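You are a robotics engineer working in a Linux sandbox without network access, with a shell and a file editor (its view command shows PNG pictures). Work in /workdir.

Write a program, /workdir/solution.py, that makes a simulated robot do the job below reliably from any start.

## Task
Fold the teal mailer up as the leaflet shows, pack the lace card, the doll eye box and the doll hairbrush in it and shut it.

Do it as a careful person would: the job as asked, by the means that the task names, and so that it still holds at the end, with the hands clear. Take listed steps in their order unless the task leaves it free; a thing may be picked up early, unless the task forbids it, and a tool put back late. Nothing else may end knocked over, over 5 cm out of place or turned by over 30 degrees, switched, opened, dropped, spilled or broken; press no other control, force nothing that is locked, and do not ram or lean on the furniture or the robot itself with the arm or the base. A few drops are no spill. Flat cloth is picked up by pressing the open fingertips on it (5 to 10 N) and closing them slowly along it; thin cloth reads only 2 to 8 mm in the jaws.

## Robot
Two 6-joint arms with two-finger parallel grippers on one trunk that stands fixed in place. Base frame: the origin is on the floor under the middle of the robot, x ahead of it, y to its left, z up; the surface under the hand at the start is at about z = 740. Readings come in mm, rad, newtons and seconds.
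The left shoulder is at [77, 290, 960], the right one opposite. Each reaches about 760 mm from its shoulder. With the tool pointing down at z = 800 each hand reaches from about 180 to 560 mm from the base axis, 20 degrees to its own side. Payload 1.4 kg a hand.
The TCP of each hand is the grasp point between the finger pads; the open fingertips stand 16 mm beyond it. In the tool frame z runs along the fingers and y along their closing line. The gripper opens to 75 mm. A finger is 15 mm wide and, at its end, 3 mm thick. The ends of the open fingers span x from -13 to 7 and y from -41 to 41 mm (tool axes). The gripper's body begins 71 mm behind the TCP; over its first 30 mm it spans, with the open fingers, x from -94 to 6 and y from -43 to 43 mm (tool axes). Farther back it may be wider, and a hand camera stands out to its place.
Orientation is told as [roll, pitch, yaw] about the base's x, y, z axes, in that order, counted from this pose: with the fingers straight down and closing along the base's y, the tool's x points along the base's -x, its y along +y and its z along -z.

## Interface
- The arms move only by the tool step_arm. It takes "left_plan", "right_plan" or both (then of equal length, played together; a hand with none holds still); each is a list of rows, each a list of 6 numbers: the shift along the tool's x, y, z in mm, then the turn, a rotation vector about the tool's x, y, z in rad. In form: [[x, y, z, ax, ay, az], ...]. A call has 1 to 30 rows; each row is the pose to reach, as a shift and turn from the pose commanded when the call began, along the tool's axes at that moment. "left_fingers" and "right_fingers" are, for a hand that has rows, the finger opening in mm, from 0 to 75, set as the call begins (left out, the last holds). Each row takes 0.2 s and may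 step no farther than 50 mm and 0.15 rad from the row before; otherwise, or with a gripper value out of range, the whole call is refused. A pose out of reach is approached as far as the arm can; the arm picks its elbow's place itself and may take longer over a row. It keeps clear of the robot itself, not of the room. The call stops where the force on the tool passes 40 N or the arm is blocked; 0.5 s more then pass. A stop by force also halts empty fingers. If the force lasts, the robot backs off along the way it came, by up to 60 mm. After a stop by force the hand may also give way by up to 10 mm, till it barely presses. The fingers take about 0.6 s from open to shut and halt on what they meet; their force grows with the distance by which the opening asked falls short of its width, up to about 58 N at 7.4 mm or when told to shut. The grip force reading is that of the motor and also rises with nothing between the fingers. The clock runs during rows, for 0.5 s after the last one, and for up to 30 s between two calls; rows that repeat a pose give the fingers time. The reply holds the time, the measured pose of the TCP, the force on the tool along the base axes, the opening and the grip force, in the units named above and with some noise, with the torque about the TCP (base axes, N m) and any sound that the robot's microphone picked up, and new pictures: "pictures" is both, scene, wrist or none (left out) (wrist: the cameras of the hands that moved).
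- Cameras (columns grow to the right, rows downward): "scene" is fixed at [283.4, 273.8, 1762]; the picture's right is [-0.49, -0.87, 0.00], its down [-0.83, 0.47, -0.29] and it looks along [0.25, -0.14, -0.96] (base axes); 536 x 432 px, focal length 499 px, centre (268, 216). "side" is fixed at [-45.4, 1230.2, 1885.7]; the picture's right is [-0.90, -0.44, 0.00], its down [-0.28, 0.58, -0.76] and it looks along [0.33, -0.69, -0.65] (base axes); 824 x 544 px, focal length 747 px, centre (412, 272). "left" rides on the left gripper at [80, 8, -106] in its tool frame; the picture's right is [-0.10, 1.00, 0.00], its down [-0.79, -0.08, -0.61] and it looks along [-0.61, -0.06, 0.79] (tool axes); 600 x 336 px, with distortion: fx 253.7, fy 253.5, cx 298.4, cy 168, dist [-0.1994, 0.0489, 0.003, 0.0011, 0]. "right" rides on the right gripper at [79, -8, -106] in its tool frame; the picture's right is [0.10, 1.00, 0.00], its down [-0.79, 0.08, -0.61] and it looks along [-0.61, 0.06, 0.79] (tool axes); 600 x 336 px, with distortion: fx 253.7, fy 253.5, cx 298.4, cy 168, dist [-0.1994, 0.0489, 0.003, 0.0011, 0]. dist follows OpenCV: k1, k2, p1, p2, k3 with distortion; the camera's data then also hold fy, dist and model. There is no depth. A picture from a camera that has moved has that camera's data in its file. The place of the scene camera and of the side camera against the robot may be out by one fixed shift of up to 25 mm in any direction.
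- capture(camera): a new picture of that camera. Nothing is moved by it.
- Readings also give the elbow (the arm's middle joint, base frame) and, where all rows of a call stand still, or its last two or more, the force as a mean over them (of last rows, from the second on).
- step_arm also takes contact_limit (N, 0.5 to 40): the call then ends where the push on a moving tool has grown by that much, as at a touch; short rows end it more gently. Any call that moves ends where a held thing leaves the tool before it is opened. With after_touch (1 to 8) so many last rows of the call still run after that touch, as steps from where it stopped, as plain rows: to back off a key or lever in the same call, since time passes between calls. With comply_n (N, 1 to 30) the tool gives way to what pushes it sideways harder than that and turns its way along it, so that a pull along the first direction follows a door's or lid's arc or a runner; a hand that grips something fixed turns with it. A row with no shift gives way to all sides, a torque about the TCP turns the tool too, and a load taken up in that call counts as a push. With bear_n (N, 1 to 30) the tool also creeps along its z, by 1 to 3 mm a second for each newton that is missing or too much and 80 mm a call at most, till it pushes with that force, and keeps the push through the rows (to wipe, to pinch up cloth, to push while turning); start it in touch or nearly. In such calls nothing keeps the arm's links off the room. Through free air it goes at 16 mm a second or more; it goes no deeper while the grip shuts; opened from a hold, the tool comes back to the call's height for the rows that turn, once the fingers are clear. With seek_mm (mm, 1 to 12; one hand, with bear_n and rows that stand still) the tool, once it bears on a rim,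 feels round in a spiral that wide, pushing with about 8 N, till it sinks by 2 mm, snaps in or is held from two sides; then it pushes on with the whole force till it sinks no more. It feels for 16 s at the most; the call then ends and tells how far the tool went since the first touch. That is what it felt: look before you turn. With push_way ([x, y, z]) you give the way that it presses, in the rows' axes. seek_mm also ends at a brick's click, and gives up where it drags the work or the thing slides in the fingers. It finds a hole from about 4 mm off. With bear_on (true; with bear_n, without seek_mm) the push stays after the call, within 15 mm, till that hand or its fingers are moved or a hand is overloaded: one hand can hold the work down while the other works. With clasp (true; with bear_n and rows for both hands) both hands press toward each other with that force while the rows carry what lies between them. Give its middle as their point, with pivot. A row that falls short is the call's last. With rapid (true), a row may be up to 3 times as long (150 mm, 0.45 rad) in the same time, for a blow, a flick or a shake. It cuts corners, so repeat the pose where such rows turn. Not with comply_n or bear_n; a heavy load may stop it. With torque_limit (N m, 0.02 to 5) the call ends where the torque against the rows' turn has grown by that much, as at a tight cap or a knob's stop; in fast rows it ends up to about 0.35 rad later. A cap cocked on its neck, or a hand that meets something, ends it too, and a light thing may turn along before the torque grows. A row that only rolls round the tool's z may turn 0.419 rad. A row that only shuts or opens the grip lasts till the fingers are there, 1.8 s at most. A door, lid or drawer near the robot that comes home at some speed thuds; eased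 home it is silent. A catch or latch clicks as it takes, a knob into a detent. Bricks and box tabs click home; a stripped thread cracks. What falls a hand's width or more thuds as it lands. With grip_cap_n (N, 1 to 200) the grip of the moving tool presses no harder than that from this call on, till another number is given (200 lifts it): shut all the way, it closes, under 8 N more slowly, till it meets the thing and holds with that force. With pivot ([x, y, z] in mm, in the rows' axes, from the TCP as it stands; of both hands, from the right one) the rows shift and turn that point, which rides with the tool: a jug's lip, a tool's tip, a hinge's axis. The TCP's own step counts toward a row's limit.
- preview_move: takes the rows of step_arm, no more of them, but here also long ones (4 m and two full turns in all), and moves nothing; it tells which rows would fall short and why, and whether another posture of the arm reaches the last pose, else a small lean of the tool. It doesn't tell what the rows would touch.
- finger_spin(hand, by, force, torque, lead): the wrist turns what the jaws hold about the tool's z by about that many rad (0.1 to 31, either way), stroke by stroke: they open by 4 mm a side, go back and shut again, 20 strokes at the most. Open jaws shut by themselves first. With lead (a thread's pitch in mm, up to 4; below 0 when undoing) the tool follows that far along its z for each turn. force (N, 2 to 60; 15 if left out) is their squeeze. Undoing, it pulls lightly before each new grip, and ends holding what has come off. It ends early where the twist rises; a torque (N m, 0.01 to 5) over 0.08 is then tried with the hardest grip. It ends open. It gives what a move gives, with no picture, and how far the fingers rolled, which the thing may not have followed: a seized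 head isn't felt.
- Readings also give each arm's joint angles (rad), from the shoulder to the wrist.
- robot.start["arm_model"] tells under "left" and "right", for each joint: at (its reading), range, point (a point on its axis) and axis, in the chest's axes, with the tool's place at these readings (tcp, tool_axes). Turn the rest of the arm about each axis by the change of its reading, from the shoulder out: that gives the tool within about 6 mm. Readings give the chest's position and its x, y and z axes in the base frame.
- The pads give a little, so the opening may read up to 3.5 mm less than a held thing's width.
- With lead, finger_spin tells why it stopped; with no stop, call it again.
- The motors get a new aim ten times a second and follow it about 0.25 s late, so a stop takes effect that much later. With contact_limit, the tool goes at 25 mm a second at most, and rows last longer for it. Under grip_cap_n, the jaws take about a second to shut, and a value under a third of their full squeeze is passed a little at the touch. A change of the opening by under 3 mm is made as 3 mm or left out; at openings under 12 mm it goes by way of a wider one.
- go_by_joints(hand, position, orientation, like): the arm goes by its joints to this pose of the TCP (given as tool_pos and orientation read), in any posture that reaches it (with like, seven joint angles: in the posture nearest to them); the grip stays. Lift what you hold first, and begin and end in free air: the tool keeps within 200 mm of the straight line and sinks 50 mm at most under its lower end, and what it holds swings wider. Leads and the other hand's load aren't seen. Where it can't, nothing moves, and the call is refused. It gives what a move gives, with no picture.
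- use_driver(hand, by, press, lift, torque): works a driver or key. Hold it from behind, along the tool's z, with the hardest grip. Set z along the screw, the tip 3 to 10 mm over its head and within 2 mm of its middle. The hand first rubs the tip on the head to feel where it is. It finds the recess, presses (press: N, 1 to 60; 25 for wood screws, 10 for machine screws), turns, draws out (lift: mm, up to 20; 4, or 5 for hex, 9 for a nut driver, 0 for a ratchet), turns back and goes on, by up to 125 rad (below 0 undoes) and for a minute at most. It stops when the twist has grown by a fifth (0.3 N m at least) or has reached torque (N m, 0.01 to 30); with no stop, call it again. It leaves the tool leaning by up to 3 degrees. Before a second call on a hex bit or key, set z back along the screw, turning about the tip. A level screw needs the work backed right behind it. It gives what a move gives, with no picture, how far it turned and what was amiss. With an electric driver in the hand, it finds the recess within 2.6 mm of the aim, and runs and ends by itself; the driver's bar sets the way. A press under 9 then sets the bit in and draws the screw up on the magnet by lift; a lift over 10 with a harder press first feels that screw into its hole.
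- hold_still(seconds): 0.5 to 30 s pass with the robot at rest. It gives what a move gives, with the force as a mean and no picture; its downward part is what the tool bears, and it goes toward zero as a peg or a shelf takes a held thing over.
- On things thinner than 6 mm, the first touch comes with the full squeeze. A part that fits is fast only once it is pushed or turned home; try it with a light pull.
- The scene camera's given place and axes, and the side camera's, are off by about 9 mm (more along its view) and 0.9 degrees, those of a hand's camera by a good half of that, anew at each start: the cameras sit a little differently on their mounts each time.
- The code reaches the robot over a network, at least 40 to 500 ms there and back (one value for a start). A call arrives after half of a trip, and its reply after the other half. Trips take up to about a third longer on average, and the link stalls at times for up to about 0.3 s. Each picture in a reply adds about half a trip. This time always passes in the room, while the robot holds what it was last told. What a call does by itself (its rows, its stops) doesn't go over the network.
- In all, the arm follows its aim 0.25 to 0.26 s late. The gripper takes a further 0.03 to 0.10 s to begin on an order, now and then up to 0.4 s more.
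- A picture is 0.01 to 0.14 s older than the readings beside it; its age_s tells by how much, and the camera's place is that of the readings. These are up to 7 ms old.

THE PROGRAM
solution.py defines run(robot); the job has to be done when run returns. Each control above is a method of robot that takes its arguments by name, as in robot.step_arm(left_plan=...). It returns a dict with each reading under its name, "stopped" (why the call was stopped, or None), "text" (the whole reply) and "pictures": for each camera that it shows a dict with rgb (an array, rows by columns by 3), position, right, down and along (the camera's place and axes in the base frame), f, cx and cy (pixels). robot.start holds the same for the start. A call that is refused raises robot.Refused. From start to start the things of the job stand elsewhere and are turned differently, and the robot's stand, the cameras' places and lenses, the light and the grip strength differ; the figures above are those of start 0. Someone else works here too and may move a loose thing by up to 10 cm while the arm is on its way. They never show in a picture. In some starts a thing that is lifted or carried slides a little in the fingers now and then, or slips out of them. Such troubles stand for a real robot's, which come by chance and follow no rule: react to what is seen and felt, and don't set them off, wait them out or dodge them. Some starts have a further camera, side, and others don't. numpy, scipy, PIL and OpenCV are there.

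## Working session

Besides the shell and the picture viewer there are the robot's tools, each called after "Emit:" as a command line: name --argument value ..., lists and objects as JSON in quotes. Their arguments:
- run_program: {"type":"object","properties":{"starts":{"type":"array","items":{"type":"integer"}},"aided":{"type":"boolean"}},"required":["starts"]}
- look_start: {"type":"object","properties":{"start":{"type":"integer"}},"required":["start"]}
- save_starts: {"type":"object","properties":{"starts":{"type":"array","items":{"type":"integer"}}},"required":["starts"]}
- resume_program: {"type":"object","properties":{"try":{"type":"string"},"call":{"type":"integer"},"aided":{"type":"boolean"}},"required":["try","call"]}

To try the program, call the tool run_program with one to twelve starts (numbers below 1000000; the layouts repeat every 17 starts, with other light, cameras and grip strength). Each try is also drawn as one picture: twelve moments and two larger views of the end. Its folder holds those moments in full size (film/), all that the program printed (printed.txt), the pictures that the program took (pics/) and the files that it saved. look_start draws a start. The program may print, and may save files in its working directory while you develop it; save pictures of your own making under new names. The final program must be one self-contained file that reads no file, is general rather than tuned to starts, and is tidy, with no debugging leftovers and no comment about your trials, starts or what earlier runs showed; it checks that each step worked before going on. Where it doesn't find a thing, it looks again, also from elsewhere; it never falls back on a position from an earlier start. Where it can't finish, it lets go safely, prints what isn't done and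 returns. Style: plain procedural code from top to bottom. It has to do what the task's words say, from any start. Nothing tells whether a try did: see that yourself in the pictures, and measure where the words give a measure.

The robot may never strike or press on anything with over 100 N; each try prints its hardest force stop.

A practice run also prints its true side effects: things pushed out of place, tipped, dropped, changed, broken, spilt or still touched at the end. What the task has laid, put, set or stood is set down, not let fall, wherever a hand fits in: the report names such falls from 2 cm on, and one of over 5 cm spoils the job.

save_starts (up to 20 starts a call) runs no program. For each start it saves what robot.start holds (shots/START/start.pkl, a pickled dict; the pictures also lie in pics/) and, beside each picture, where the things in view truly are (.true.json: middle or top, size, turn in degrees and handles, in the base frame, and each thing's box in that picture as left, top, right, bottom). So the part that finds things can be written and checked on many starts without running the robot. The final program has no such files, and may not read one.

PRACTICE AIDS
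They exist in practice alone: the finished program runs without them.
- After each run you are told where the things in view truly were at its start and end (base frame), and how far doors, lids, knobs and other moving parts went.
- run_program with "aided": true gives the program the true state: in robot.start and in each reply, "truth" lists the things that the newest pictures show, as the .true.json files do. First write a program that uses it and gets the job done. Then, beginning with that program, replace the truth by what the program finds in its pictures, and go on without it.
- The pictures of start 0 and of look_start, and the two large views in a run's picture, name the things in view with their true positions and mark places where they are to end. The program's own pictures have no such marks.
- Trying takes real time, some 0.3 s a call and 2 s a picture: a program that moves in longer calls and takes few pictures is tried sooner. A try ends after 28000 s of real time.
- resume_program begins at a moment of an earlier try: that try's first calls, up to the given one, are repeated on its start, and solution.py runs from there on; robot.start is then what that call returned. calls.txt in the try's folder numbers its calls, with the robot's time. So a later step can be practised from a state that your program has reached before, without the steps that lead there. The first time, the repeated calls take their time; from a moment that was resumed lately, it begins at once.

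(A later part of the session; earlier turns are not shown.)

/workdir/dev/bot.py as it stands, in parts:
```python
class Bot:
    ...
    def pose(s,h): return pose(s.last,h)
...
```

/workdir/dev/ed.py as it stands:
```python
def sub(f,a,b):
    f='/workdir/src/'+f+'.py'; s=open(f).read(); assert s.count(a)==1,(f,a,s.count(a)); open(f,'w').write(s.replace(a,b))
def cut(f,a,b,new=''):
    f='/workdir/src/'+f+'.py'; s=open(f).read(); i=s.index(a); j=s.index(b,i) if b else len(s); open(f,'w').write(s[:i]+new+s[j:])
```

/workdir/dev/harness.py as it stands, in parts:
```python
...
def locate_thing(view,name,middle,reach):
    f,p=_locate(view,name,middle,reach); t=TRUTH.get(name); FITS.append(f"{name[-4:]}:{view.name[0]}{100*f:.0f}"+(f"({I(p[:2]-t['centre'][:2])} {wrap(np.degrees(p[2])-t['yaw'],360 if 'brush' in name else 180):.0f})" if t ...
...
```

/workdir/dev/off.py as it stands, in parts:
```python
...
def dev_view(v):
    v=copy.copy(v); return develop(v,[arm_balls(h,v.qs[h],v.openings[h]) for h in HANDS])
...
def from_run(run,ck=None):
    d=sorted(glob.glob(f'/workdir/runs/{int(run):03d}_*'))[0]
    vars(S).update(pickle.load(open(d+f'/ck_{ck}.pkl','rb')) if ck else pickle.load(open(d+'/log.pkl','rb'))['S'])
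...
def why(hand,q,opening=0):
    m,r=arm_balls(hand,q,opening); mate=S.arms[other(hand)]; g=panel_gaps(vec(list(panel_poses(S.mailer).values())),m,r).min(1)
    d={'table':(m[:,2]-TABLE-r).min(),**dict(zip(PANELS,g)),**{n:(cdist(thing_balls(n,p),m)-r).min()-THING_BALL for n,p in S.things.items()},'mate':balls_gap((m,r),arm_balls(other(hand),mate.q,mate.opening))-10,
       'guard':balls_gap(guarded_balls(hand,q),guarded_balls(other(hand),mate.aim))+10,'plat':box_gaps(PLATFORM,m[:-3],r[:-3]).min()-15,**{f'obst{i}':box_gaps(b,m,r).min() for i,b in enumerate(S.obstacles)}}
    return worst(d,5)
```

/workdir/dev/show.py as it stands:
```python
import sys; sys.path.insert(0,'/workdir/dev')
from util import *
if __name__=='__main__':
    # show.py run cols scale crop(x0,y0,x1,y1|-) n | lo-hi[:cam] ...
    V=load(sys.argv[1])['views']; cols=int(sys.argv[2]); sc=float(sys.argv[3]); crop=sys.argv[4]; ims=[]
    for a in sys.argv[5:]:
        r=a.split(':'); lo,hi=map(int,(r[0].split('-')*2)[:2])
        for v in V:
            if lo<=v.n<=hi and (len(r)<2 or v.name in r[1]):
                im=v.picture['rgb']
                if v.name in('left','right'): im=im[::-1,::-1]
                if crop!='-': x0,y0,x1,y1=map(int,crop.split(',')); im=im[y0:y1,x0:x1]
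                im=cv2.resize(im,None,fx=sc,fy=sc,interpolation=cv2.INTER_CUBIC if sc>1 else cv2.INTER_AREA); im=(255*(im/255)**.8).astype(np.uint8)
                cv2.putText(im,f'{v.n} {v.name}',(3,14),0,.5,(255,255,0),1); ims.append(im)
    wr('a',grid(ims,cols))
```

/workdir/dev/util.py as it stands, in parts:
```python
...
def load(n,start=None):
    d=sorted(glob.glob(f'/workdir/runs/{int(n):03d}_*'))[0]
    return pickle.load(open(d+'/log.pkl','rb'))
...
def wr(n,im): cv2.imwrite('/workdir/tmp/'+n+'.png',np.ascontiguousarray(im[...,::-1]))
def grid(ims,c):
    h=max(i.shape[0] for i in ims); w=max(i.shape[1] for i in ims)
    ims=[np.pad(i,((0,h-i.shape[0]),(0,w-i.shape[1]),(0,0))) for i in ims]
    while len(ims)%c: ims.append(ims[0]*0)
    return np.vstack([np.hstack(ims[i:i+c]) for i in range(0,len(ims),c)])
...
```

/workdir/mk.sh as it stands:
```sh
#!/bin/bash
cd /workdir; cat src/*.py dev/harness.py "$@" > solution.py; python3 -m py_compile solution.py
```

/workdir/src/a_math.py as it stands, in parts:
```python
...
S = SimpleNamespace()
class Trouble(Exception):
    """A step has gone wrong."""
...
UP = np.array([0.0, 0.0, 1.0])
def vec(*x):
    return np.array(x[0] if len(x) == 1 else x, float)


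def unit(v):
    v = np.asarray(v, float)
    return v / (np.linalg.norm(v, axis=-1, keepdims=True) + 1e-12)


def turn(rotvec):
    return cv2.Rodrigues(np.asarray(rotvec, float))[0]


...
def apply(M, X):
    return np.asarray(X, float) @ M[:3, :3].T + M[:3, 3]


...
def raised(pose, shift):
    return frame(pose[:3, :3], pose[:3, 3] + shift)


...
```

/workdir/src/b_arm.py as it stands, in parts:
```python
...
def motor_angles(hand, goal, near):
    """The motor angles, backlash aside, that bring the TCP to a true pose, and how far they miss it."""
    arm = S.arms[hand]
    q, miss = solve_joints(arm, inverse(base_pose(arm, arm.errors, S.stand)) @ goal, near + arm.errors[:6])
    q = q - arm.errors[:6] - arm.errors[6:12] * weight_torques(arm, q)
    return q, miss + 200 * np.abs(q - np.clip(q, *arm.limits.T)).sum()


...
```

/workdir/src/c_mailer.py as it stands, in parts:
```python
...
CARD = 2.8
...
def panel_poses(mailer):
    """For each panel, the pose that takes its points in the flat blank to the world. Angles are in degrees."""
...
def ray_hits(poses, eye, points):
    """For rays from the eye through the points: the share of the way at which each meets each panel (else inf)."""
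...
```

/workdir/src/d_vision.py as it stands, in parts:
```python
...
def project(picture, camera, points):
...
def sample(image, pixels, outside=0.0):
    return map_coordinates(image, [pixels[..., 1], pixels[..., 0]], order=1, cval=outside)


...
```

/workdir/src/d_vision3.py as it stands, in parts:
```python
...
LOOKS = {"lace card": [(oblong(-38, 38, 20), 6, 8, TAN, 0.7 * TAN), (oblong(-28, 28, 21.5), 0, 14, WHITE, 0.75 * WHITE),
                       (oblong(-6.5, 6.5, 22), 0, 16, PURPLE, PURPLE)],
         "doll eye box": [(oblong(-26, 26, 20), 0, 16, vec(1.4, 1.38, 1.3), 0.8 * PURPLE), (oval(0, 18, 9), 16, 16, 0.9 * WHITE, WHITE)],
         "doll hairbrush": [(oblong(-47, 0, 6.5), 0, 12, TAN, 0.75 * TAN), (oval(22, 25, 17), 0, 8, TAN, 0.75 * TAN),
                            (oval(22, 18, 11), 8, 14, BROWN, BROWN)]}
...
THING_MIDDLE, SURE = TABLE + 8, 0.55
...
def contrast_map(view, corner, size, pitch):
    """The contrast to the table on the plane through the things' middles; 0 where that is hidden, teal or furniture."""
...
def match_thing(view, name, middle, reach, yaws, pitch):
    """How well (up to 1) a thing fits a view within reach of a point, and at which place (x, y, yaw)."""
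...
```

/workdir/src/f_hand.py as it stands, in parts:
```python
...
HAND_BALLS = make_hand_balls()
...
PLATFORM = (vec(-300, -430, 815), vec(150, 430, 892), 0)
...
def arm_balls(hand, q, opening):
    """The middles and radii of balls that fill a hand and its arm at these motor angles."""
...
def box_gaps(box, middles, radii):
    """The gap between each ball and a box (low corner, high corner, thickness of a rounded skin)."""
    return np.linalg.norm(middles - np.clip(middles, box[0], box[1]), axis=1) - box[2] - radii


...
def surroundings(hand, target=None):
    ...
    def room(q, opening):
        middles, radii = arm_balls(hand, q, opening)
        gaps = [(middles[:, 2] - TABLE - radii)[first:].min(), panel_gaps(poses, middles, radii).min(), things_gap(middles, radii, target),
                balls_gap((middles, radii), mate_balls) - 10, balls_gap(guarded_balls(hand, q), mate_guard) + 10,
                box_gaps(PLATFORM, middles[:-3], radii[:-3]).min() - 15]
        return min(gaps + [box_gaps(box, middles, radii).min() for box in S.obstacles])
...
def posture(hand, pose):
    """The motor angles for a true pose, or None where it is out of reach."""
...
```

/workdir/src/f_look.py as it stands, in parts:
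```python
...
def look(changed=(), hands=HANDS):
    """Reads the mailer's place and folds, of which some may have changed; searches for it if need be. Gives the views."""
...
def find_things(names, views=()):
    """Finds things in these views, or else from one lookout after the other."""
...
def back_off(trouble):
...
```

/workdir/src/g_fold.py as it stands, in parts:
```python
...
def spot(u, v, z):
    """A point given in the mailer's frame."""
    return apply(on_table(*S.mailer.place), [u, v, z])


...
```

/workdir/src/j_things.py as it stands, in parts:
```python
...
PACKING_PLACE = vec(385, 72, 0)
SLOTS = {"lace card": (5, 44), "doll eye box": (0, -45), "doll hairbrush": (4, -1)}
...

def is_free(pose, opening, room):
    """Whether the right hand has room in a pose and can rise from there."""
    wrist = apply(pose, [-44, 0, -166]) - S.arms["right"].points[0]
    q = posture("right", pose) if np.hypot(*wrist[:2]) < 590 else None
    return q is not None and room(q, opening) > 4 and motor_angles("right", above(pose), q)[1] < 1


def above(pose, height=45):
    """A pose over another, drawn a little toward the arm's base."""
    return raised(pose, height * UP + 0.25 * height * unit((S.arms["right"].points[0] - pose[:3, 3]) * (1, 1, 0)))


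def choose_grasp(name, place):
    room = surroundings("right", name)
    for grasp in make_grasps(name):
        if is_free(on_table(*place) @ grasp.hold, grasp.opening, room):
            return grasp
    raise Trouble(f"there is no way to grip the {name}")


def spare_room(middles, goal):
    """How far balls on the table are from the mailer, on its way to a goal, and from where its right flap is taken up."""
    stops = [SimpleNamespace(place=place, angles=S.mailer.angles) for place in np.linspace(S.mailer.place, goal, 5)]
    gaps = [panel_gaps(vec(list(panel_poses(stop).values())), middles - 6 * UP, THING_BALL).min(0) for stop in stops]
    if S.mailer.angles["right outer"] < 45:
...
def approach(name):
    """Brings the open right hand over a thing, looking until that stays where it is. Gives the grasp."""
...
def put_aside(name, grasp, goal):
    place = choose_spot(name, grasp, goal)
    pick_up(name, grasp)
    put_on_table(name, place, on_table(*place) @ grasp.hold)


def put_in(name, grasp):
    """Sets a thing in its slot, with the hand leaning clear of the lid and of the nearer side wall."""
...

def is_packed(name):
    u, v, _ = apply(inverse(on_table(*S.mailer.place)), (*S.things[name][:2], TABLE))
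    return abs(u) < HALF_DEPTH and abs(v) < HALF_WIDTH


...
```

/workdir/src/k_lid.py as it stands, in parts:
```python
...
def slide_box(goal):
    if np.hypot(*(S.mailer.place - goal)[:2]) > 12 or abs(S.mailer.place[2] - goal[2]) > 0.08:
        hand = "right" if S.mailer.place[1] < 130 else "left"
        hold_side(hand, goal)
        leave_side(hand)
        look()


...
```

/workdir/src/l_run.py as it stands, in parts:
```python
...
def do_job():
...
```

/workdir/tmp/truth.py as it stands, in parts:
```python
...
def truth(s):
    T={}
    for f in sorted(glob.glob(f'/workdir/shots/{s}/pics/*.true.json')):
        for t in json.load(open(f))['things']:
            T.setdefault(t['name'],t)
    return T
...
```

Emit:
resume_program --try "071_start14" --call 824 --aided true

```text
start 14: the program ran to its end; ended at 1588 s after 126 calls; force stops 0; side effects: none; picture: runs/072_start14/film.png
truly, at the start (base frame, mm): teal mailer middle [334.0, 241.0, 741.0], turned -64.0 degrees; lace card middle [502.0, -90.0, 748.0], turned -128.0 degrees; teal mailer inside top [338.0, 243.0, 743.0], turned -64.0 degrees; doll eye box middle [297.0, -42.0, 748.0], turned 153.0 degrees; doll hairbrush middle [609.0, 21.0, 748.0], turned -164.0 degrees; pinned hair strip middle [285.0, -496.0, 756.0], turned 0.0 degrees; pinned hair strip middle [341.0, -496.0, 756.0], turned 0.0 degrees; teal mailer front wall middle [247.0, 198.0, 741.0], turned to 0.0 degrees (shut 90.0, open 0.0); pinned hair strip middle [397.0, -496.0, 756.0], turned 0.0 degrees; teal mailer back wall middle [422.0, 285.0, 741.0], turned to -0.0 degrees (shut 90.0, open 0.0); teal mailer right outer wall middle [394.0, 120.0, 741.0], turned to -0.0 degrees (shut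 90.0, open 0.0); teal mailer right front ear middle [302.0, 89.0, 741.0], turned to -0.0 degrees (shut 90.0, open 0.0); teal mailer left outer wall middle [275.0, 363.0, 741.0], turned to 0.0 degrees (shut 90.0, open 0.0); teal mailer left front ear middle [193.0, 309.0, 741.0], turned to -0.0 degrees (shut 90.0, open 0.0); pinned hair strip middle [453.0, -496.0, 756.0], turned 0.0 degrees; teal mailer right back ear middle [475.0, 174.0, 741.0], turned to 0.0 degrees (shut 90.0, open 0.0)
truly, at the end (base frame, mm): teal mailer middle [388.0, 78.0, 741.0], turned -89.0 degrees; lace card middle [388.0, 117.0, 751.0], turned -179.0 degrees; teal mailer inside top [392.0, 78.0, 743.0], turned -89.0 degrees; doll eye box middle [389.0, 34.0, 751.0], turned 0.0 degrees; doll hairbrush middle [624.0, -70.0, 748.0], turned -157.0 degrees; teal mailer right lid wing middle [456.0, -34.0, 875.0], turned to -1.5 degrees (shut 90.0, open 0.0); teal mailer left lid wing middle [439.0, 191.0, 875.0], turned to 24.5 degrees (shut 90.0, open 0.0); teal mailer left wall top middle [386.0, 173.0, 815.0], turned to 81.6 degrees (shut 90.0, open 0.0); teal mailer tuck flap middle [456.0, 80.0, 967.0], turned to -0.7 degrees (shut 90.0, open 0.0); teal mailer right wall top middle [391.0, -17.0, 815.0], turned to 87.8 degrees (shut 90.0, open 0.0); pinned hair strip middle [453.0, -208.0, 756.0], turned -180.0 degrees; teal mailer left front ear middle [352.0, 173.0, 777.0], turned to 89.6 degrees (shut 90.0, open 0.0); teal mailer left outer wall middle [386.0, 177.0, 778.0], turned to 89.7 degrees (shut 90.0, open 0.0); teal mailer left inner wall middle [386.0, 170.0, 780.0], turned to 97.8 degrees (shut 90.0, open 0.0); teal mailer lid middle [453.0, 80.0, 874.0], turned to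 -0.9 degrees (shut 90.0, open 0.0); pinned hair strip middle [509.0, -207.0, 756.0], turned -180.0 degrees
truly, parts that move: teal mailer front wall turns from 90 (shut) to 0 (open) degrees: 0 at the start, 0 to 89.5 on the way, 89.5 at the end; teal mailer back wall turns from 90 (shut) to 0 (open) degrees: -0 at the start, -0 to 89.2 on the way, 89.2 at the end; teal mailer right outer wall turns from 90 (shut) to 0 (open) degrees: -0 at the start, -0 to 90.3 on the way, 89.6 at the end; teal mailer right front ear turns from 90 (shut) to 0 (open) degrees: -0 at the start, -0 to 90.1 on the way, 89.5 at the end; teal mailer left outer wall turns from 90 (shut) to 0 (open) degrees: 0 at the start, 0 to 89.7 on the way, 89.7 at the end; teal mailer left front ear turns from 90 (shut) to 0 (open) degrees: -0 at the start, -0 to 89.6 on the way, 89.6 at the end; teal mailer right back ear turns from 90 (shut) to 0 (open) degrees: 0 at the start, 0 to 90.4 on the way, 89.5 at the end; teal mailer left lid wing turns from 90 (shut) to 0 (open) degrees: 24.5 at the start, 24.5 to 24.5 on the way, 24.5 at the end
  pick[835] c0.0 p29 t0 w44 card:r63(-4 -3 1)
pack t1404 (384 73 -1) off 1 -11 -1 s98 front=91/90 back=89/89 LFear=85/90 LBear=84 Lwing=25/24 Louter=90/90 Ltop=94/82 Linner=90/98 RFear=87/90 RBear=86/90 Router=92/90 Rtop=91/88 Rinner=90/92 ck 854
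  find card:l62(-129 -186 64) card:r53(-1 -2 -1) card:s58(-2 -4 -3)
  REACH 857 right  an: row 3 (row 3: the arm would meet the robot's body; short by 10.0 mm and 0.052 rad)
  at 858 ['approach', 'travel', 'send'] Backing off: the right arm was held back
pack t1424 (384 74 -1) off 1 -10 -1 s95 Ltop=94/82 Linner=90/98 ck 868
  find card:r25(-116 -229 -25) card:r59(-155 -248 65) card:l52(-4 -11 1) card:r52(-3 -1 -1) card:s59(-2 -4 -3)
STOPPED 869 stopped in row 22 (right hand): the arm was blocked (arm near the robot's body); the commanded pose is now the measured one
  at 869 ['approach', 'travel', 'send'] Backing off: stopped in row 22 (right hand): the arm was blocked (arm near the robot's body); the commanded pose is now the measured one
pack t1443 (384 74 -1) off 2 -10 -1 s95 Ltop=95/82 ck 879
  find  box:l36(10 -10 14)  box:r85(-3 -3 0)  box:s78(-6 -3 0)
  pick[889] c0.6 p40 t0 w40  box:r80(-5 -4 2)
pack t1484 (385 75 -0) off 1 -8 -0 s95 Ltop=95/82 Linner=90/98 ck 904
  find  box:l40(-8 249 83)  box:r42(-5 -2 1)  box:s45(3 -292 55)  box:r81(-5 -5 0)
  pick[918] c0.0 p36 t0 w40  box:r80(-3 -6 0)
pack t1557 (386 73 1) off 2 -9 -0 s96 Ltop=96/82 Linner=90/98 ck 937
  find  box:l40(21 118 -86)  box:r38(-3 4 0)  box:s44(35 -422 66)  box:r22(179 -233 4)  box:r20(263 -165 67)  box:r5(47 -455 -2)  box:r22(-2 1 -2)
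TROUBLE the doll eye box was not found
real 113 cpu 14 sim 1588.1
```

```bash
cd /workdir && cat src/d_vision3.py && sed -n 1,110p src/d_vision.py && python3 dev/show.py 72 3 0.85 - 850-853 932-936 
```

```text
# ---------------------------------------------------------------- finding the things and the furniture

def oblong(first, last, half):
    return vec([(first, -half), (last, -half), (last, half), (first, half)])


def oval(middle, long, short):
    angles = np.linspace(0, 2 * np.pi, 16, endpoint=False)
    return np.c_[middle + long * np.cos(angles), short * np.sin(angles)]


# Each thing's parts: outline, bottom, top, and the colours of top and sides relative to the table's.
TAN, WHITE, PURPLE, BROWN = vec(1.25, 1, 0.68), vec(1.3, 1.3, 1.27), vec(0.38, 0.3, 0.52), vec(0.6, 0.46, 0.32)
LOOKS = {"lace card": [(oblong(-38, 38, 20), 6, 8, TAN, 0.7 * TAN), (oblong(-28, 28, 21.5), 0, 14, WHITE, 0.75 * WHITE),
                       (oblong(-6.5, 6.5, 22), 0, 16, PURPLE, PURPLE)],
         "doll eye box": [(oblong(-26, 26, 20), 0, 16, vec(1.4, 1.38, 1.3), 0.8 * PURPLE), (oval(0, 18, 9), 16, 16, 0.9 * WHITE, WHITE)],
         "doll hairbrush": [(oblong(-47, 0, 6.5), 0, 12, TAN, 0.75 * TAN), (oval(22, 25, 17), 0, 8, TAN, 0.75 * TAN),
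                            (oval(22, 18, 11), 8, 14, BROWN, BROWN)]}
SIZES = {"lace card": (76, 44), "doll eye box": (52, 40), "doll hairbrush": (94, 34)}
THING_MIDDLE, SURE = TABLE + 8, 0.55


def contrast(ratios):
    """Colours relative to the table's, as logarithms in which hue counts for more than brightness."""
    logs = np.log(ratios)
    level = logs.mean(-1, keepdims=True)
    return np.clip(level, -0.7, 0.3) + 2.5 * (logs - level)


def contrast_map(view, corner, size, pitch):
    """The contrast to the table on the plane through the things' middles; 0 where that is hidden, teal or furniture."""
    rgb, clear = [from_above(view, image, corner, size, THING_MIDDLE, pitch)
                  for image in (view.picture["rgb"] + np.float32(4), view.free * (view.tint < 0.22))]
    x, y = np.meshgrid(*[corner[i] + np.arange(0, size[i], pitch) - S.station[i] for i in (0, 1)], indexing="ij")
    clear = (clear > 0.9) & (x > -222) & (x < 285) & ((y > np.where(x > 185, 68, 30)) | ((abs(x - 85) < 90) & (abs(y + 145) < 105)))
    if clear.sum() < 50:
        return 0 * rgb
    rough = contrast(np.maximum(rgb, 4) / np.median(rgb[clear], axis=0))
    bare = (clear & (abs(rough).max(2) < 0.2)).astype(np.float32)[..., None]
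    table, weight = [cv2.blur(image, (int(90 / pitch),) * 2) for image in (rough * bare, bare)]
    return ((rough - table / (weight[..., None] + 0.05)) * clear[..., None]).astype(np.float32)


def thing_picture(name, yaw, parallax, pitch, blur):
    """How a thing should look in a contrast map, and the patch of the map by which that is judged."""
    half = int((58 + 9 * abs(parallax).max()) / pitch)
    image = np.zeros((2 * half + 1, 2 * half + 1, 3), np.float32)
    for z in range(0, 17, 2):
        for outline, bottom, top, top_colour, side_colour in LOOKS[name]:
            if bottom <= z <= top:
                cells = (outline @ turn([0, 0, yaw])[:2, :2].T + (z - 8) * parallax) / pitch + half
                colour = contrast(top_colour if z == top else side_colour).tolist()
                cv2.fillPoly(image, [np.round(16 * cells[:, ::-1]).astype(np.int32)], colour, shift=4)
    patch = cv2.dilate(image.any(2).astype(np.float32), cv2.getStructuringElement(cv2.MORPH_ELLIPSE, (1 + 2 * int(7 / pitch),) * 2))
    return cv2.GaussianBlur(image, (0, 0), blur / pitch), patch


def match_thing(view, name, middle, reach, yaws, pitch):
    """How well (up to 1) a thing fits a view within reach of a point, and at which place (x, y, yaw)."""
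    sight = vec(*middle[:2], THING_MIDDLE) - view.camera[:3, 3]
    parallax, blur = np.clip(sight[:2] / -sight[2], -3, 3), np.linalg.norm(sight) / view.picture["f"]
    corner = vec(middle[:2]) - reach - 62 - 9 * abs(parallax).max()
    seen = contrast_map(view, corner, 2 * (middle[:2] - corner), pitch)
    best = -1, None
    for yaw in yaws:
        image, patch = thing_picture(name, yaw, parallax, pitch, blur)
        energy = cv2.matchTemplate((seen ** 2).sum(2), patch, cv2.TM_CCORR) + (image ** 2).sum()
        _, fit, _, (column, row) = cv2.minMaxLoc(2 * cv2.matchTemplate(seen, image, cv2.TM_CCORR) / energy)
        if fit > best[0]:
            best = fit, vec(*(corner + pitch * (vec(row, column) + len(image) // 2)), yaw)
    return best


def locate_thing(view, name, middle, reach):
    yaws = np.radians(np.arange(0, 360 if name == "doll hairbrush" else 180, 15))
    place = match_thing(view, name, middle, reach, yaws, 2.5)[1]
    return match_thing(view, name, place, 8, place[2] + np.radians(np.arange(-12, 13, 2)), 1.0)


# The other work on the table, counted from the middle of the nearer row of red hair strips: boxes with a rounded skin.
FURNITURE = [((-174, -38, 0), (174, 33, 27), 0), ((-80, -142, 87), (-80, -142, 87), 73), ((-205, -190, 0), (-20, -95, 70), 0),
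             ((178, -360, 0), (330, 70, 130), 0), ((212, -360, 0), (330, 70, 280), 0), ((272, 232, 0), (400, 663, 280), 0),
             ((-174, -326, 0), (174, -250, 27), 0)]


def locate_station(views):
    """The middle of the row of red strips that has no other to its left, and how well it was seen."""
    corner, size, pitch, red, seen = vec(100, -700), (750, 1000), 3.0, 0, 0.01
    for view in views:
        rgb = view.picture["rgb"].astype(np.float32)
        red += from_above(view, (rgb[..., 0] > 1.7 * rgb[..., 1] + 5) * view.free, corner, size, TABLE + 18, pitch)
        seen += from_above(view, view.free, corner, size, TABLE + 18, pitch)
    row = np.zeros((141, 121), np.float32)
    for x in np.arange(-140, 141, 56):
        for y, weight in ((0, 1), (288, -1)):
            cv2.ellipse(row, (12 + round(y / pitch), 70 + round(x / pitch)), (8, 5), 0, 0, 360, weight, -1)
    _, fit, _, (column, line) = cv2.minMaxLoc(cv2.matchTemplate(red / seen, cv2.GaussianBlur(row, (0, 0), 2), cv2.TM_CCORR))
    return corner + pitch * vec(line + 70, column + 12), fit / (row > 0).sum()


# ---------------------------------------------------------------- seeing

# A finger's edges as its camera sees them (tool frame, y from the finger's inner face).
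FINGER_CORNERS = vec([[9.32, 2.24, 8.31], [9.34, 7.37, -20.41], [9.78, 21.58, -48.43],
                      [10.83, -0.86, 12.37], [-2.44, -1.52, 10.53], [-43.19, 0.97, -34.16]])


def project(picture, camera, points):
    local = (np.asarray(points, float) - camera[:3, 3]) @ camera[:3, :3]
    depth = np.maximum(local[..., 2], 1e-3)
    x, y = np.clip(local[..., 0] / depth, -9, 9), np.clip(local[..., 1] / depth, -9, 9)
    if "dist" in picture:
        k1, k2, p1, p2, k3 = picture["dist"]
        r = x * x + y * y
        grow = 1 + r * (k1 + r * (k2 + r * k3))
        x, y = x * grow + 2 * p1 * x * y + p2 * (r + 2 * x * x), y * grow + p1 * (r + 2 * y * y) + 2 * p2 * x * y
    return np.stack([picture["f"] * x + picture["cx"], picture.get("fy", picture["f"]) * y + picture["cy"]], -1)


def take_view(name):
    """A new picture, with what is known of its camera's place and of where the arms hide things."""
    view = SimpleNamespace(name=name, picture=call("capture", camera=name)["pictures"][name])
    if name in HANDS:
        arm = S.arms[name]
        view.q, view.way, view.opening = arm.q.copy(), arm.way.copy(), S.reply[name + "_grip_width"]
        view.torques = weight_torques(arm, arm.q)
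        view.camera = true_pose(name) @ true_mount(arm)
    else:
        view.camera = S.fixed_cameras.setdefault(name, camera_pose(view.picture))
    return develop(view, [arm_balls(hand, arm.q, S.reply[hand + "_grip_width"]) for hand, arm in S.arms.items()])


def develop(view, arms):
    rgb = view.picture["rgb"].astype(np.float32)
    view.teal, view.bright = (rgb[..., 1] + rgb[..., 2]) / 2 - rgb[..., 0], rgb[..., 1]
    view.tint, view.free = view.teal / (view.bright + 12), np.ones(rgb.shape[:2], np.float32)
    for middles, radii in arms:
        local = apply(inverse(view.camera), middles)
        seen = (unit(local)[:, 2] > 0.47) & (local[:, 2] > radii + 20)
        sizes = view.picture["f"] * (radii[seen] + (3.5 if view.name in HANDS else 12)) / local[seen, 2]
        for pixel, size in zip(project(view.picture, view.camera, middles[seen]), sizes):
            cv2.circle(view.free, pixel.round().astype(int).tolist(), int(size), 0, -1)
    return view


def sample(image, pixels, outside=0.0):
    return map_coordinates(image, [pixels[..., 1], pixels[..., 0]], order=1, cval=outside)


def from_above(view, image, corner, size, z=TABLE, pitch=2.0):
    """An image of the view laid on a level plane; its rows run along x and its columns along y from the corner."""
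    x, y = np.meshgrid(*[corner[i] + np.arange(0, size[i], pitch) for i in (0, 1)], indexing="ij")
    pixels = project(view.picture, view.camera, np.stack([x, y, np.full_like(x, z)], -1)).astype(np.float32)
    return cv2.remap(image, pixels[..., 0], pixels[..., 1], cv2.INTER_LINEAR)


def profiles(image, pixels, normals, reach):
    offsets = np.arange(-reach - 5, reach + 5.01, 0.5)
    return offsets, sample(image, pixels[:, None] + offsets[None, :, None] * normals[:, None], np.nan)


def step_place(offsets, values, best):
    """The middle of the fall in each profile around its sample number best + 10."""
    falls, rows, near = np.nan_to_num(values[:, :-2] - values[:, 2:]), np.arange(len(best)), np.arange(-4, 5)
    weights = np.clip(falls[rows[:, None], best[:, None] + 9 + near], 0, None)
    weights = np.clip(weights - 0.3 * weights.max(1, keepdims=True), 0, None)
    return offsets[best + 10] + 0.5 * (weights @ near) / (weights.sum(1) + 1e-9)


def picture_normals(view, camera, points, tangents, outward):
    pixels = project(view.picture, camera, points)
    along = unit(project(view.picture, camera, points + 0.3 * tangents) - pixels)
    normals = np.c_[along[:, 1], -along[:, 0]]
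    return pixels, normals * np.sign(((project(view.picture, camera, points + 0.3 * outward) - pixels) * normals).sum(1))[:, None]


def find_rims(view, camera, mailer, reach, among=True):
    """Where the mailer's silhouette and cut edges lie in a picture, within reach pixels of where the model has them."""
    poses, eye, chosen = panel_poses(mailer), camera[:3, 3], np.flatnonzero(np.ones(len(RIM_PANEL), bool) & among)
    stack = vec(list(poses.values()))[RIM_PANEL[chosen]]
    R, origin = stack[:, :3, :3], stack[:, :3, 3]
    flat = RIM_POINT[chosen] + UP * CARD * (((eye - origin) * R[:, :, 2]).sum(1) > CARD / 2)[:, None]
    points, outward = np.einsum("nij,nj->ni", R, flat) + origin, np.einsum("nij,nj->ni", R, RIM_NORMAL[chosen])
    tangents, sight = np.cross(outward, R[:, :, 2]), points - eye
    across = unit(np.cross(tangents, sight))
    across *= np.sign((across * outward).sum(1))[:, None]
    pixel = np.linalg.norm(sight, axis=1, keepdims=True) / view.picture["f"]
    pixels, normals = picture_normals(view, camera, points, tangents, outward)
    shares = ray_hits(poses, eye, np.vstack([points - 0.3 * outward, points + across * pixel, points + 3.5 * across * pixel]))
    nearest = shares.min(1).reshape(3, -1)
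    keep = (nearest[0] > 0.985) & (unit(sight) @ camera[:3, 2] > 0.47) & (sample(view.free, pixels + 2 * normals) > 0.9)
    outline = np.isinf(nearest[1:]).all(0) & (abs((unit(sight) * R[:, :, 2]).sum(1)) > 0.12)
    cut = RIM_CUT[chosen] & (CARD * abs((across * R[:, :, 2]).sum(1)) > 1.1 * pixel[:, 0]) & ((sight * outward).sum(1) < 0)
    keep &= outline | (cut & (nearest[2] > 1.03))
    pixels, normals, outline = pixels[keep], normals[keep], outline[keep, None]
    offsets, teal = profiles(view.teal, pixels, normals, reach)
    tint, bright = [np.nan_to_num(profiles(image, pixels, normals, reach)[1]) for image in (view.tint, view.bright)]
    fall = np.nan_to_num(teal[:, :-4] - teal[:, 4:], nan=-1)[:, 8:-8]
    inner, near, far = tint[:, 5:-15], tint[:, 12:-8], tint[:, 20:]
    fall[~np.where(outline, (bright[:, 20:] > 45) & (far < 0.45 * inner), near < 0.72 * inner) | (inner < 0.19)] = -1
    best = (fall / (1 + (offsets[10:-10] / (2 * reach)) ** 2)).argmax(1)
    found = fall[np.arange(len(best)), best] > np.where(outline[:, 0], 8, 6)
    seen, panels = pixels + step_place(offsets, teal, best)[:, None] * normals, RIM_PANEL[chosen][keep]
    return SimpleNamespace(panel=panels[found], flat=flat[keep][found], seen=seen[found], normals=normals[found], expected=panels,
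                           trust=np.where(outline[found, 0], 1, 0.4))


def rim_misses(view, camera, poses, rims):
    stack = poses[rims.panel]
    points = np.einsum("nij,nj->ni", stack[:, :3, :3], rims.flat) + stack[:, :3, 3]
```

View /workdir/tmp/a.png

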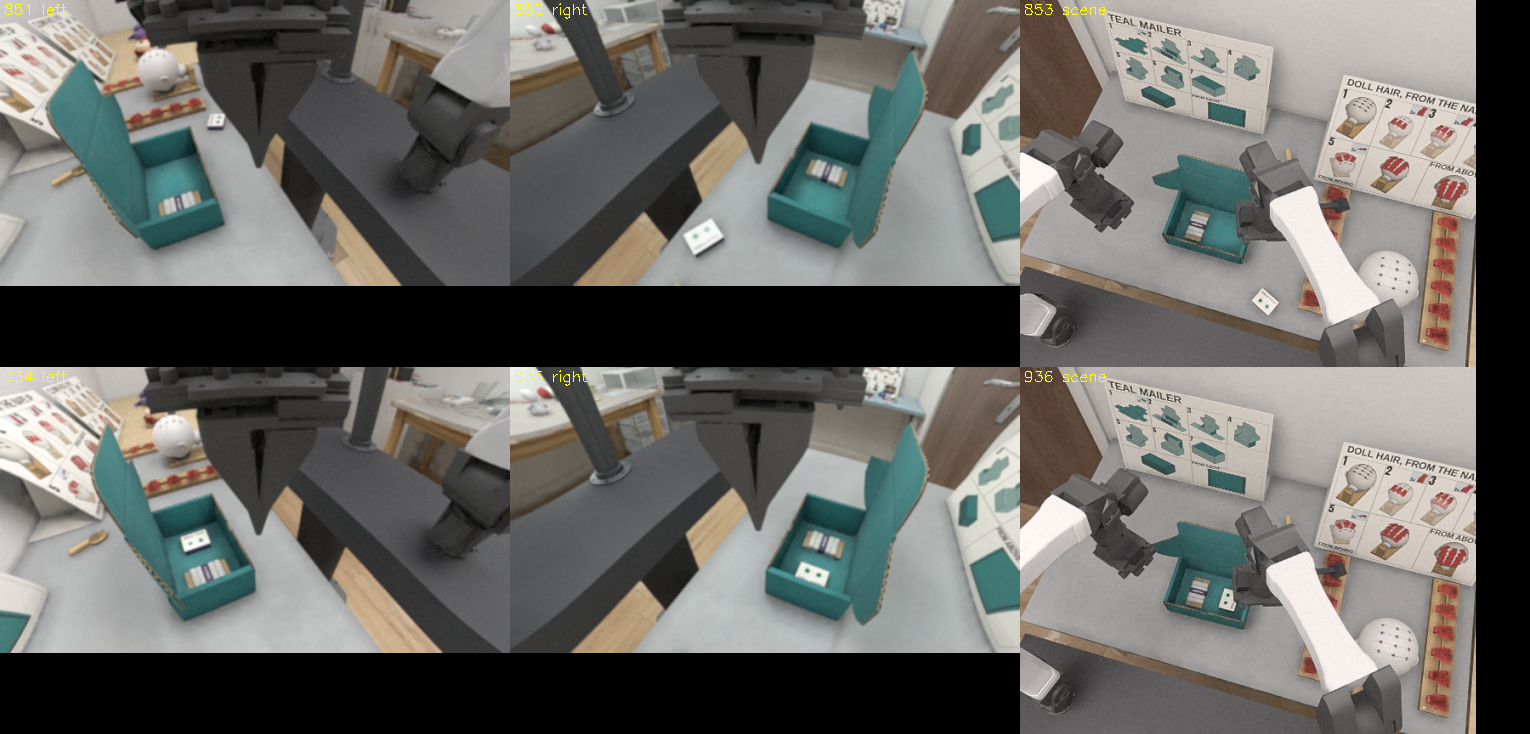

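```bash
cd /workdir && cat > tmp/t.py <<'E'
exec(open('/workdir/dev/off.py').read())
L=load(72); from_run(72,854)
for e in L['log']:
    if e['n'] in (856,857,869):
        q=e['q']['right']; a=e['aim']['right']; print(e['n'],e['name'],np.degrees(q),why('right',q,75),'|goal',e['goal']['right'][:3,3],e['goal']['right'][:3,2]*10,why('right',posture('right',e['goal']['right']),75))
        m,r=arm_balls('right',q,75); g=box_gaps(PLATFORM,m,r); o=np.argsort(g)[:3]; print('   ',[(i-len(HAND_BALLS),m[i].round().tolist(),r[i],round(g[i])) for i in o])
        print([l for l in e['r']['text'].split('\n') if 'reach' in l or 'stopp' in l])
from_run(72,937)
for v in L['views']:
    if v.n in (934,935,936,883,884,885,901,902,903) or 876<=v.n<=878:
        t=v.truth.get('doll eye box')
        if not t: continue
        c=vec(t['centre'])+(-4,-4,8); P=c+vec([(a,b,0) for a in (-14,0,14) for b in (-13,13)])@turn([0,0,np.radians(t['yaw'])]).T
        px=project(v.picture,v.camera,P).round().astype(int); 
        T=project(v.picture,v.camera,vec([(300,-60,740),(300,200,740),(400,230,740),(520,0,740)])).round().astype(int); H,W=v.picture['rgb'].shape[:2]; T=T[(T[:,0]>0)&(T[:,0]<W)&(T[:,1]>0)&(T[:,1]<H)]
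        if (px>0).all() and (px<(W,H)).all(): print(v.n,v.name,t['centre'],np.median(v.picture['rgb'][px[:,1],px[:,0]],0),np.median(v.picture['rgb'][T[:,1],T[:,0]],0))
E
python3 tmp/t.py
```

```text
856 capture [ 46.2   5.4 146.4  -0.5  78.9 -15.9] plat 0; doll eye box 31; table 44; front 63; right top 68; |goal [248.6 -81.3 803.4] [ 2.2  4.3 -8.7] plat 1; doll eye box 34; table 46; front 60; right top 65;
    [(np.int64(-1), [187.0, -202.0, 859.0], np.float64(22.0), 15), (np.int64(-26), [191.0, -89.0, 857.0], np.float64(10.0), 31), (np.int64(-38), [196.0, -82.0, 841.0], np.float64(9.5), 36)]
[]
857 step_arm [ 42.9   1.7 148.9   6.9  76.  -28.6] plat 6; doll eye box 34; table 43; obst0 47; obst2 68; |goal [ 222.8 -141.8  803.6] [ 0.7  3.7 -9.3] plat -3; obst0 33; doll eye box 39; table 46; obst2 57;
    [(np.int64(-26), [181.0, -128.0, 858.0], np.float64(10.0), 21), (np.int64(-1), [195.0, -240.0, 868.0], np.float64(22.0), 23), (np.int64(-38), [184.0, -121.0, 841.0], np.float64(9.5), 24)]
["right hand out of reach, approached as far as the arm can: row 3 (row 3: the arm would meet the robot's body; short by 10.0 mm and 0.052 rad)"]
869 step_arm [ 38.8  -4.  162.7 -18.9  72.2 -21.5] plat -3; doll eye box 34; table 46; obst0 53; obst2 55; |goal [ 234.1 -115.2  802.2] [ 3.3  6.1 -7.2] plat -19; doll eye box 35; table 45; obst0 48; obst2 60;
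    [(np.int64(-1), [183.0, -239.0, 831.0], np.float64(22.0), 11), (np.int64(-26), [185.0, -127.0, 851.0], np.float64(10.0), 25), (np.int64(-10), [194.0, -144.0, 873.0], np.float64(16.0), 28)]
["stopped in row 22 (right hand): the arm was blocked (arm near the robot's body); the commanded pose is now the measured one"]
876 left [250.0, -98.0, 748.0] [43.  42.  40.5] [160.  159.  157.5]
877 right [250.0, -98.0, 748.0] [245.  250.  246.5] [140.5 142.5 138. ]
878 scene [250.0, -98.0, 748.0] [224.5 216.  209. ] [136.5 134.5 133. ]
901 left [421.0, -96.0, 748.0] [105.5 128.  126.5] [144. 144. 144.]
903 scene [421.0, -96.0, 748.0] [195.5 188.5 187.5] [137. 133. 133.]
934 left [389.0, 34.0, 751.0] [242.  240.5 230.5] [167.  168.5 168.5]
935 right [389.0, 34.0, 751.0] [171.5 194.  185. ] [148.5 152.  148.5]
936 scene [389.0, 34.0, 751.0] [167.5 161.5 154. ] [138.5 135.5 136.5]
```

```bash
cd /workdir && cat > tmp/t.py <<'E'
exec(open('/workdir/dev/off.py').read())
L=load(72); from_run(72,937); ims=[]
for v in L['views']:
    if v.n in (851,852,853,934,935,936) or v.n>937 and v.name=='right' and v.n<941:
        w=dev_view(v)
        out=[]
        for name in LOOKS:
            f,p=locate_thing(w,name,spot(*SLOTS[name],0),20); out.append('%s %.2f %s'%(name[-5:],f,(p[:2]-spot(*SLOTS[name],0)[:2]).round()))
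        print(v.n,v.name,*out)
        c=contrast_map(w,vec(280,-60),(220,260),1.); ims.append(np.clip(128+200*c,0,255).astype(np.uint8)[::-1,::-1])
wr('a',grid(ims,4))
E
python3 tmp/t.py
```

```text
851 left  card 0.45 [ -7. -13.] e box 0.05 [-0. 28.] brush 0.11 [-29.  -8.]
852 right  card 0.54 [-5. -1.] e box 0.44 [-37. -34.] brush 0.19 [29. 36.]
853 scene  card 0.57 [-5. -4.] e box 0.19 [-24. -36.] brush 0.36 [-34.  27.]
934 left  card 0.47 [ -5. -10.] e box 0.42 [ -2. -11.] brush 0.18 [38. 30.]
935 right  card 0.62 [-5.  0.] e box 0.37 [-1.  9.] brush 0.34 [31. 23.]
936 scene  card 0.59 [-4. -4.] e box 0.50 [-2.  2.] brush 0.38 [-33.  25.]
```

View /workdir/tmp/a.png

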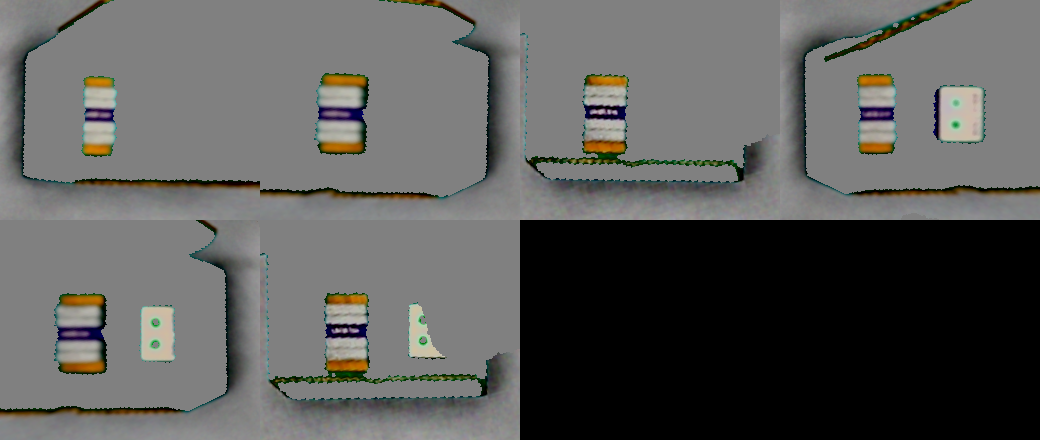

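```bash
cd /workdir && python3 - <<'E'
import sys; sys.path.insert(0,'dev')
from ed import *
sub('d_vision3','''def match_thing(view, name, middle, reach, yaws, pitch):
    """How well (up to 1) a thing fits a view within reach of a point, and at which place (x, y, yaw)."""''','''def match_thing(view, name, middle, reach, yaws, pitch, taken):
    """How well (up to 1) a thing fits a view near a point, but not at taken ones, and at which place (x, y, yaw)."""''')
sub('d_vision3','''    best = -1, None
''','''    for place in taken:
        cv2.circle(seen, ((place[:2] - corner)[::-1] / pitch).astype(int).tolist(), int(38 / pitch), (0, 0, 0), -1)
    best = -1, None
''')
cut('d_vision3','def locate_thing(','# The other work','''def best_match(view, name, middle, reach, taken=()):
    yaws = np.radians(np.arange(0, 360 if name == "doll hairbrush" else 180, 15))
    place = match_thing(view, name, middle, reach, yaws, 2.5, taken)[1]
    return match_thing(view, name, place, 8, place[2] + np.radians(np.arange(-12, 13, 2)), 1.0, taken)


def locate_thing(view, name, middle, reach):
    """The best fit of a thing, and its place, where none of the other things fits better."""
    taken = []
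    for _ in LOOKS:
        fit, place = best_match(view, name, middle, reach, taken)
        if fit < SURE or all(best_match(view, rival, place, 8, taken)[0] < fit for rival in LOOKS if rival != name):
            return fit, place
        taken.append(place)
    return 0, place


''')
sub('f_hand','radii[:-3]).min() - 15]','radii[:-3]).min() - 21]')
cut('j_things','def is_free(','def choose_grasp','''def above(pose, height=45):
    """A pose over another; far out, it is drawn a little toward the arm's base."""
    inward = (S.arms["right"].points[0] - pose[:3, 3]) * (1, 1, 0)
    return raised(pose, height * (UP + np.interp(np.linalg.norm(inward), (380, 480), (0, 0.25)) * unit(inward)))


def is_free(pose, opening, room):
    """Whether the right hand has room in a pose and over it."""
    wrist = apply(pose, [-44, 0, -166]) - S.arms["right"].points[0]
    q = posture("right", pose) if np.hypot(*wrist[:2]) < 590 else None
    if q is None or room(q, opening) < 4:
        return False
    q, miss = motor_angles("right", above(pose), q)
    return miss < 1 and room(q, 75) > 4


''')
cut('j_things','def is_packed(',None,'''def is_packed(name, views):
    """Whether the pictures show something other than teal card in a thing's slot."""
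    points = vec([spot(*(SLOTS[name] + vec(u, v)), CARD + 10) for u in range(-20, 21, 10) for v in (-6, 0, 6)])
    covered = [False]
    for view in views:
        pixels = project(view.picture, view.camera, points)
        clear = (ray_hits(panel_poses(S.mailer), view.camera[:3, 3], points).min(1) > 1) & (sample(view.free, pixels) > 0.9)
        covered += list(sample(view.tint, pixels)[clear] < 0.22)
    return np.mean(covered) > 0.45


def pack(name):
    for _ in range(8):
        try:
            slide_box(PACKING_PLACE)
            grasp = approach(name)
            if grasp.cost == 0:
                put_in(name, grasp)
            else:
                put_aside(name, grasp, S.mailer.place)
        except Trouble as trouble:
            back_off(trouble)
        views = look()
        if name not in S.things and is_packed(name, views):
            return S.packed.append(name)
        find_things([name], views)
    raise Trouble(f"the {name} is not packed")


''')
E
cat > tmp/t.py <<'E'
exec(open('/workdir/dev/off.py').read())
L=load(72); from_run(72,937)
for ns in ((851,852,853),(934,935,936)):
    V=[dev_view(v) for v in L['views'] if v.n in ns]
    print([is_packed(n,V) for n in LOOKS]); t=time.time()
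    print([[(round(f,2),p[:2].round()) for f,p in [locate_thing(v,n,vec(S.station[0] + 30, -160), 310) for v in V]] for n in ['lace card']],time.time()-t)
E
python3 tmp/t.py
cat > dev/x.py <<'E'
RESUME=(72,937)
def main():
    views=look(); print([is_packed(n,views) for n in LOOKS]); S.packed.append('doll eye box'); do_job()
E
./mk.sh dev/x.py
```

```text
[np.True_, np.False_, np.False_]
[[(0.45, array([384., 106.])), (0.53, array([386., 116.])), (0.58, array([385., 114.]))]] 1.3496062755584717
[np.True_, np.True_, np.False_]
[[(0.55, array([386., 104.])), (0.62, array([386., 117.])), (0.59, array([386., 113.]))]] 1.3725543022155762
```

Emit:
resume_program --try "072_start14" --call 937 --aided true

```text
start 14: the program ran to its end; ended at 1643 s after 46 calls; force stops 0; side effects: order brush is still touched; picture: runs/073_start14/film.png
truly, at the start (base frame, mm): teal mailer middle [334.0, 241.0, 741.0], turned -64.0 degrees; lace card middle [502.0, -90.0, 748.0], turned -128.0 degrees; teal mailer inside top [338.0, 243.0, 743.0], turned -64.0 degrees; doll eye box middle [297.0, -42.0, 748.0], turned 153.0 degrees; doll hairbrush middle [609.0, 21.0, 748.0], turned -164.0 degrees; pinned hair strip middle [285.0, -496.0, 756.0], turned 0.0 degrees; pinned hair strip middle [341.0, -496.0, 756.0], turned 0.0 degrees; teal mailer front wall middle [247.0, 198.0, 741.0], turned to 0.0 degrees (shut 90.0, open 0.0); pinned hair strip middle [397.0, -496.0, 756.0], turned 0.0 degrees; teal mailer back wall middle [422.0, 285.0, 741.0], turned to -0.0 degrees (shut 90.0, open 0.0); teal mailer right outer wall middle [394.0, 120.0, 741.0], turned to -0.0 degrees (shut 90.0, open 0.0); teal mailer right front ear middle [302.0,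 89.0, 741.0], turned to -0.0 degrees (shut 90.0, open 0.0); teal mailer left outer wall middle [275.0, 363.0, 741.0], turned to 0.0 degrees (shut 90.0, open 0.0); teal mailer left front ear middle [193.0, 309.0, 741.0], turned to -0.0 degrees (shut 90.0, open 0.0); pinned hair strip middle [453.0, -496.0, 756.0], turned 0.0 degrees; teal mailer right back ear middle [475.0, 174.0, 741.0], turned to 0.0 degrees (shut 90.0, open 0.0)
truly, at the end (base frame, mm): teal mailer middle [388.0, 78.0, 741.0], turned -89.0 degrees; lace card middle [388.0, 117.0, 751.0], turned -179.0 degrees; teal mailer inside top [392.0, 78.0, 743.0], turned -89.0 degrees; doll eye box middle [389.0, 34.0, 751.0], turned 0.0 degrees; doll hairbrush middle [447.0, -148.0, 955.0], turned -159.0 degrees; teal mailer right lid wing middle [456.0, -34.0, 875.0], turned to -1.5 degrees (shut 90.0, open 0.0); teal mailer left lid wing middle [439.0, 191.0, 875.0], turned to 24.5 degrees (shut 90.0, open 0.0); teal mailer left wall top middle [386.0, 173.0, 815.0], turned to 81.6 degrees (shut 90.0, open 0.0); teal mailer tuck flap middle [456.0, 80.0, 967.0], turned to -0.7 degrees (shut 90.0, open 0.0); teal mailer right wall top middle [391.0, -17.0, 815.0], turned to 87.8 degrees (shut 90.0, open 0.0); pinned hair strip middle [453.0, -208.0, 756.0], turned -180.0 degrees; pinned hair strip middle [397.0, -208.0, 756.0], turned -180.0 degrees; teal mailer left front ear middle [352.0, 173.0, 777.0], turned to 89.6 degrees (shut 90.0, open 0.0); pinned hair strip middle [509.0, -207.0, 756.0], turned -180.0 degrees; teal mailer left outer wall middle [386.0, 177.0, 778.0], turned to 89.7 degrees (shut 90.0, open 0.0); teal mailer left inner wall middle [386.0, 170.0, 780.0], turned to 97.8 degrees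 (shut 90.0, open 0.0)
truly, parts that move: teal mailer front wall turns from 90 (shut) to 0 (open) degrees: 0 at the start, 0 to 89.5 on the way, 89.5 at the end; teal mailer back wall turns from 90 (shut) to 0 (open) degrees: -0 at the start, -0 to 89.2 on the way, 89.2 at the end; teal mailer right outer wall turns from 90 (shut) to 0 (open) degrees: -0 at the start, -0 to 89.6 on the way, 89.6 at the end; teal mailer right front ear turns from 90 (shut) to 0 (open) degrees: -0 at the start, -0 to 89.5 on the way, 89.5 at the end; teal mailer left outer wall turns from 90 (shut) to 0 (open) degrees: 0 at the start, 0 to 89.7 on the way, 89.7 at the end; teal mailer left front ear turns from 90 (shut) to 0 (open) degrees: -0 at the start, -0 to 89.6 on the way, 89.6 at the end; teal mailer right back ear turns from 90 (shut) to 0 (open) degrees: 0 at the start, 0 to 89.5 on the way, 89.5 at the end; teal mailer left lid wing turns from 90 (shut) to 0 (open) degrees: 24.5 at the start, 24.5 to 24.5 on the way, 24.5 at the end
main t1563 (386 73 1) off 2 -9 -0 s96 front=91 back=89 LFear=85/90 LBear=84 Lwing=25/24 Louter=90/90 Ltop=96/82 Linner=90/98 RFear=87/90 RBear=86 Router=92/90 Rtop=91/88 Rinner=90 ck 944
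[np.True_, np.True_, np.False_]
  REACH 945 right  an: row 20 (row 20: the arm can't take that pose from this posture; short by 10.0 mm and 0.035 rad)
  at 946 ['approach', 'travel', 'send'] Backing off: the right arm was held back
pack t1577 (387 74 1) off 2 -8 -0 s96 LBear=84/90 Ltop=97/82 Linner=90/98 ck 953
  find rush:l90(-5 -8 -2) rush:r34(-275 203 75) rush:s46(-277 205 69)
  pick[962] c1.8 p29 t180 w14 rush:r89(-3 -6 -2)
  at 962 ['put_aside', 'pick_up', 'pick_up', 'follow', 'aims_along'] Backing off: the right hand cannot reach [621. -73. 790.]
Backing off: the right hand cannot reach [624. -65. 800.]
Backing off: the right hand cannot reach [624. -65. 800.]
pack t1610 (386 73 1) off 2 -9 -0 s96 Ltop=97/82 Linner=89/98 ck 970
  find rush:l50(-32 -87 -122) rush:r31(-4 222 -13) rush:s47(-4 226 -19) rush:r24(-222 28 -173) rush:r50(104 353 -18) rush:r52(21 255 89) rush:r31(-110 245 -141)
TROUBLE the doll hairbrush was not found
real 57 cpu 12 sim 1642.7
```

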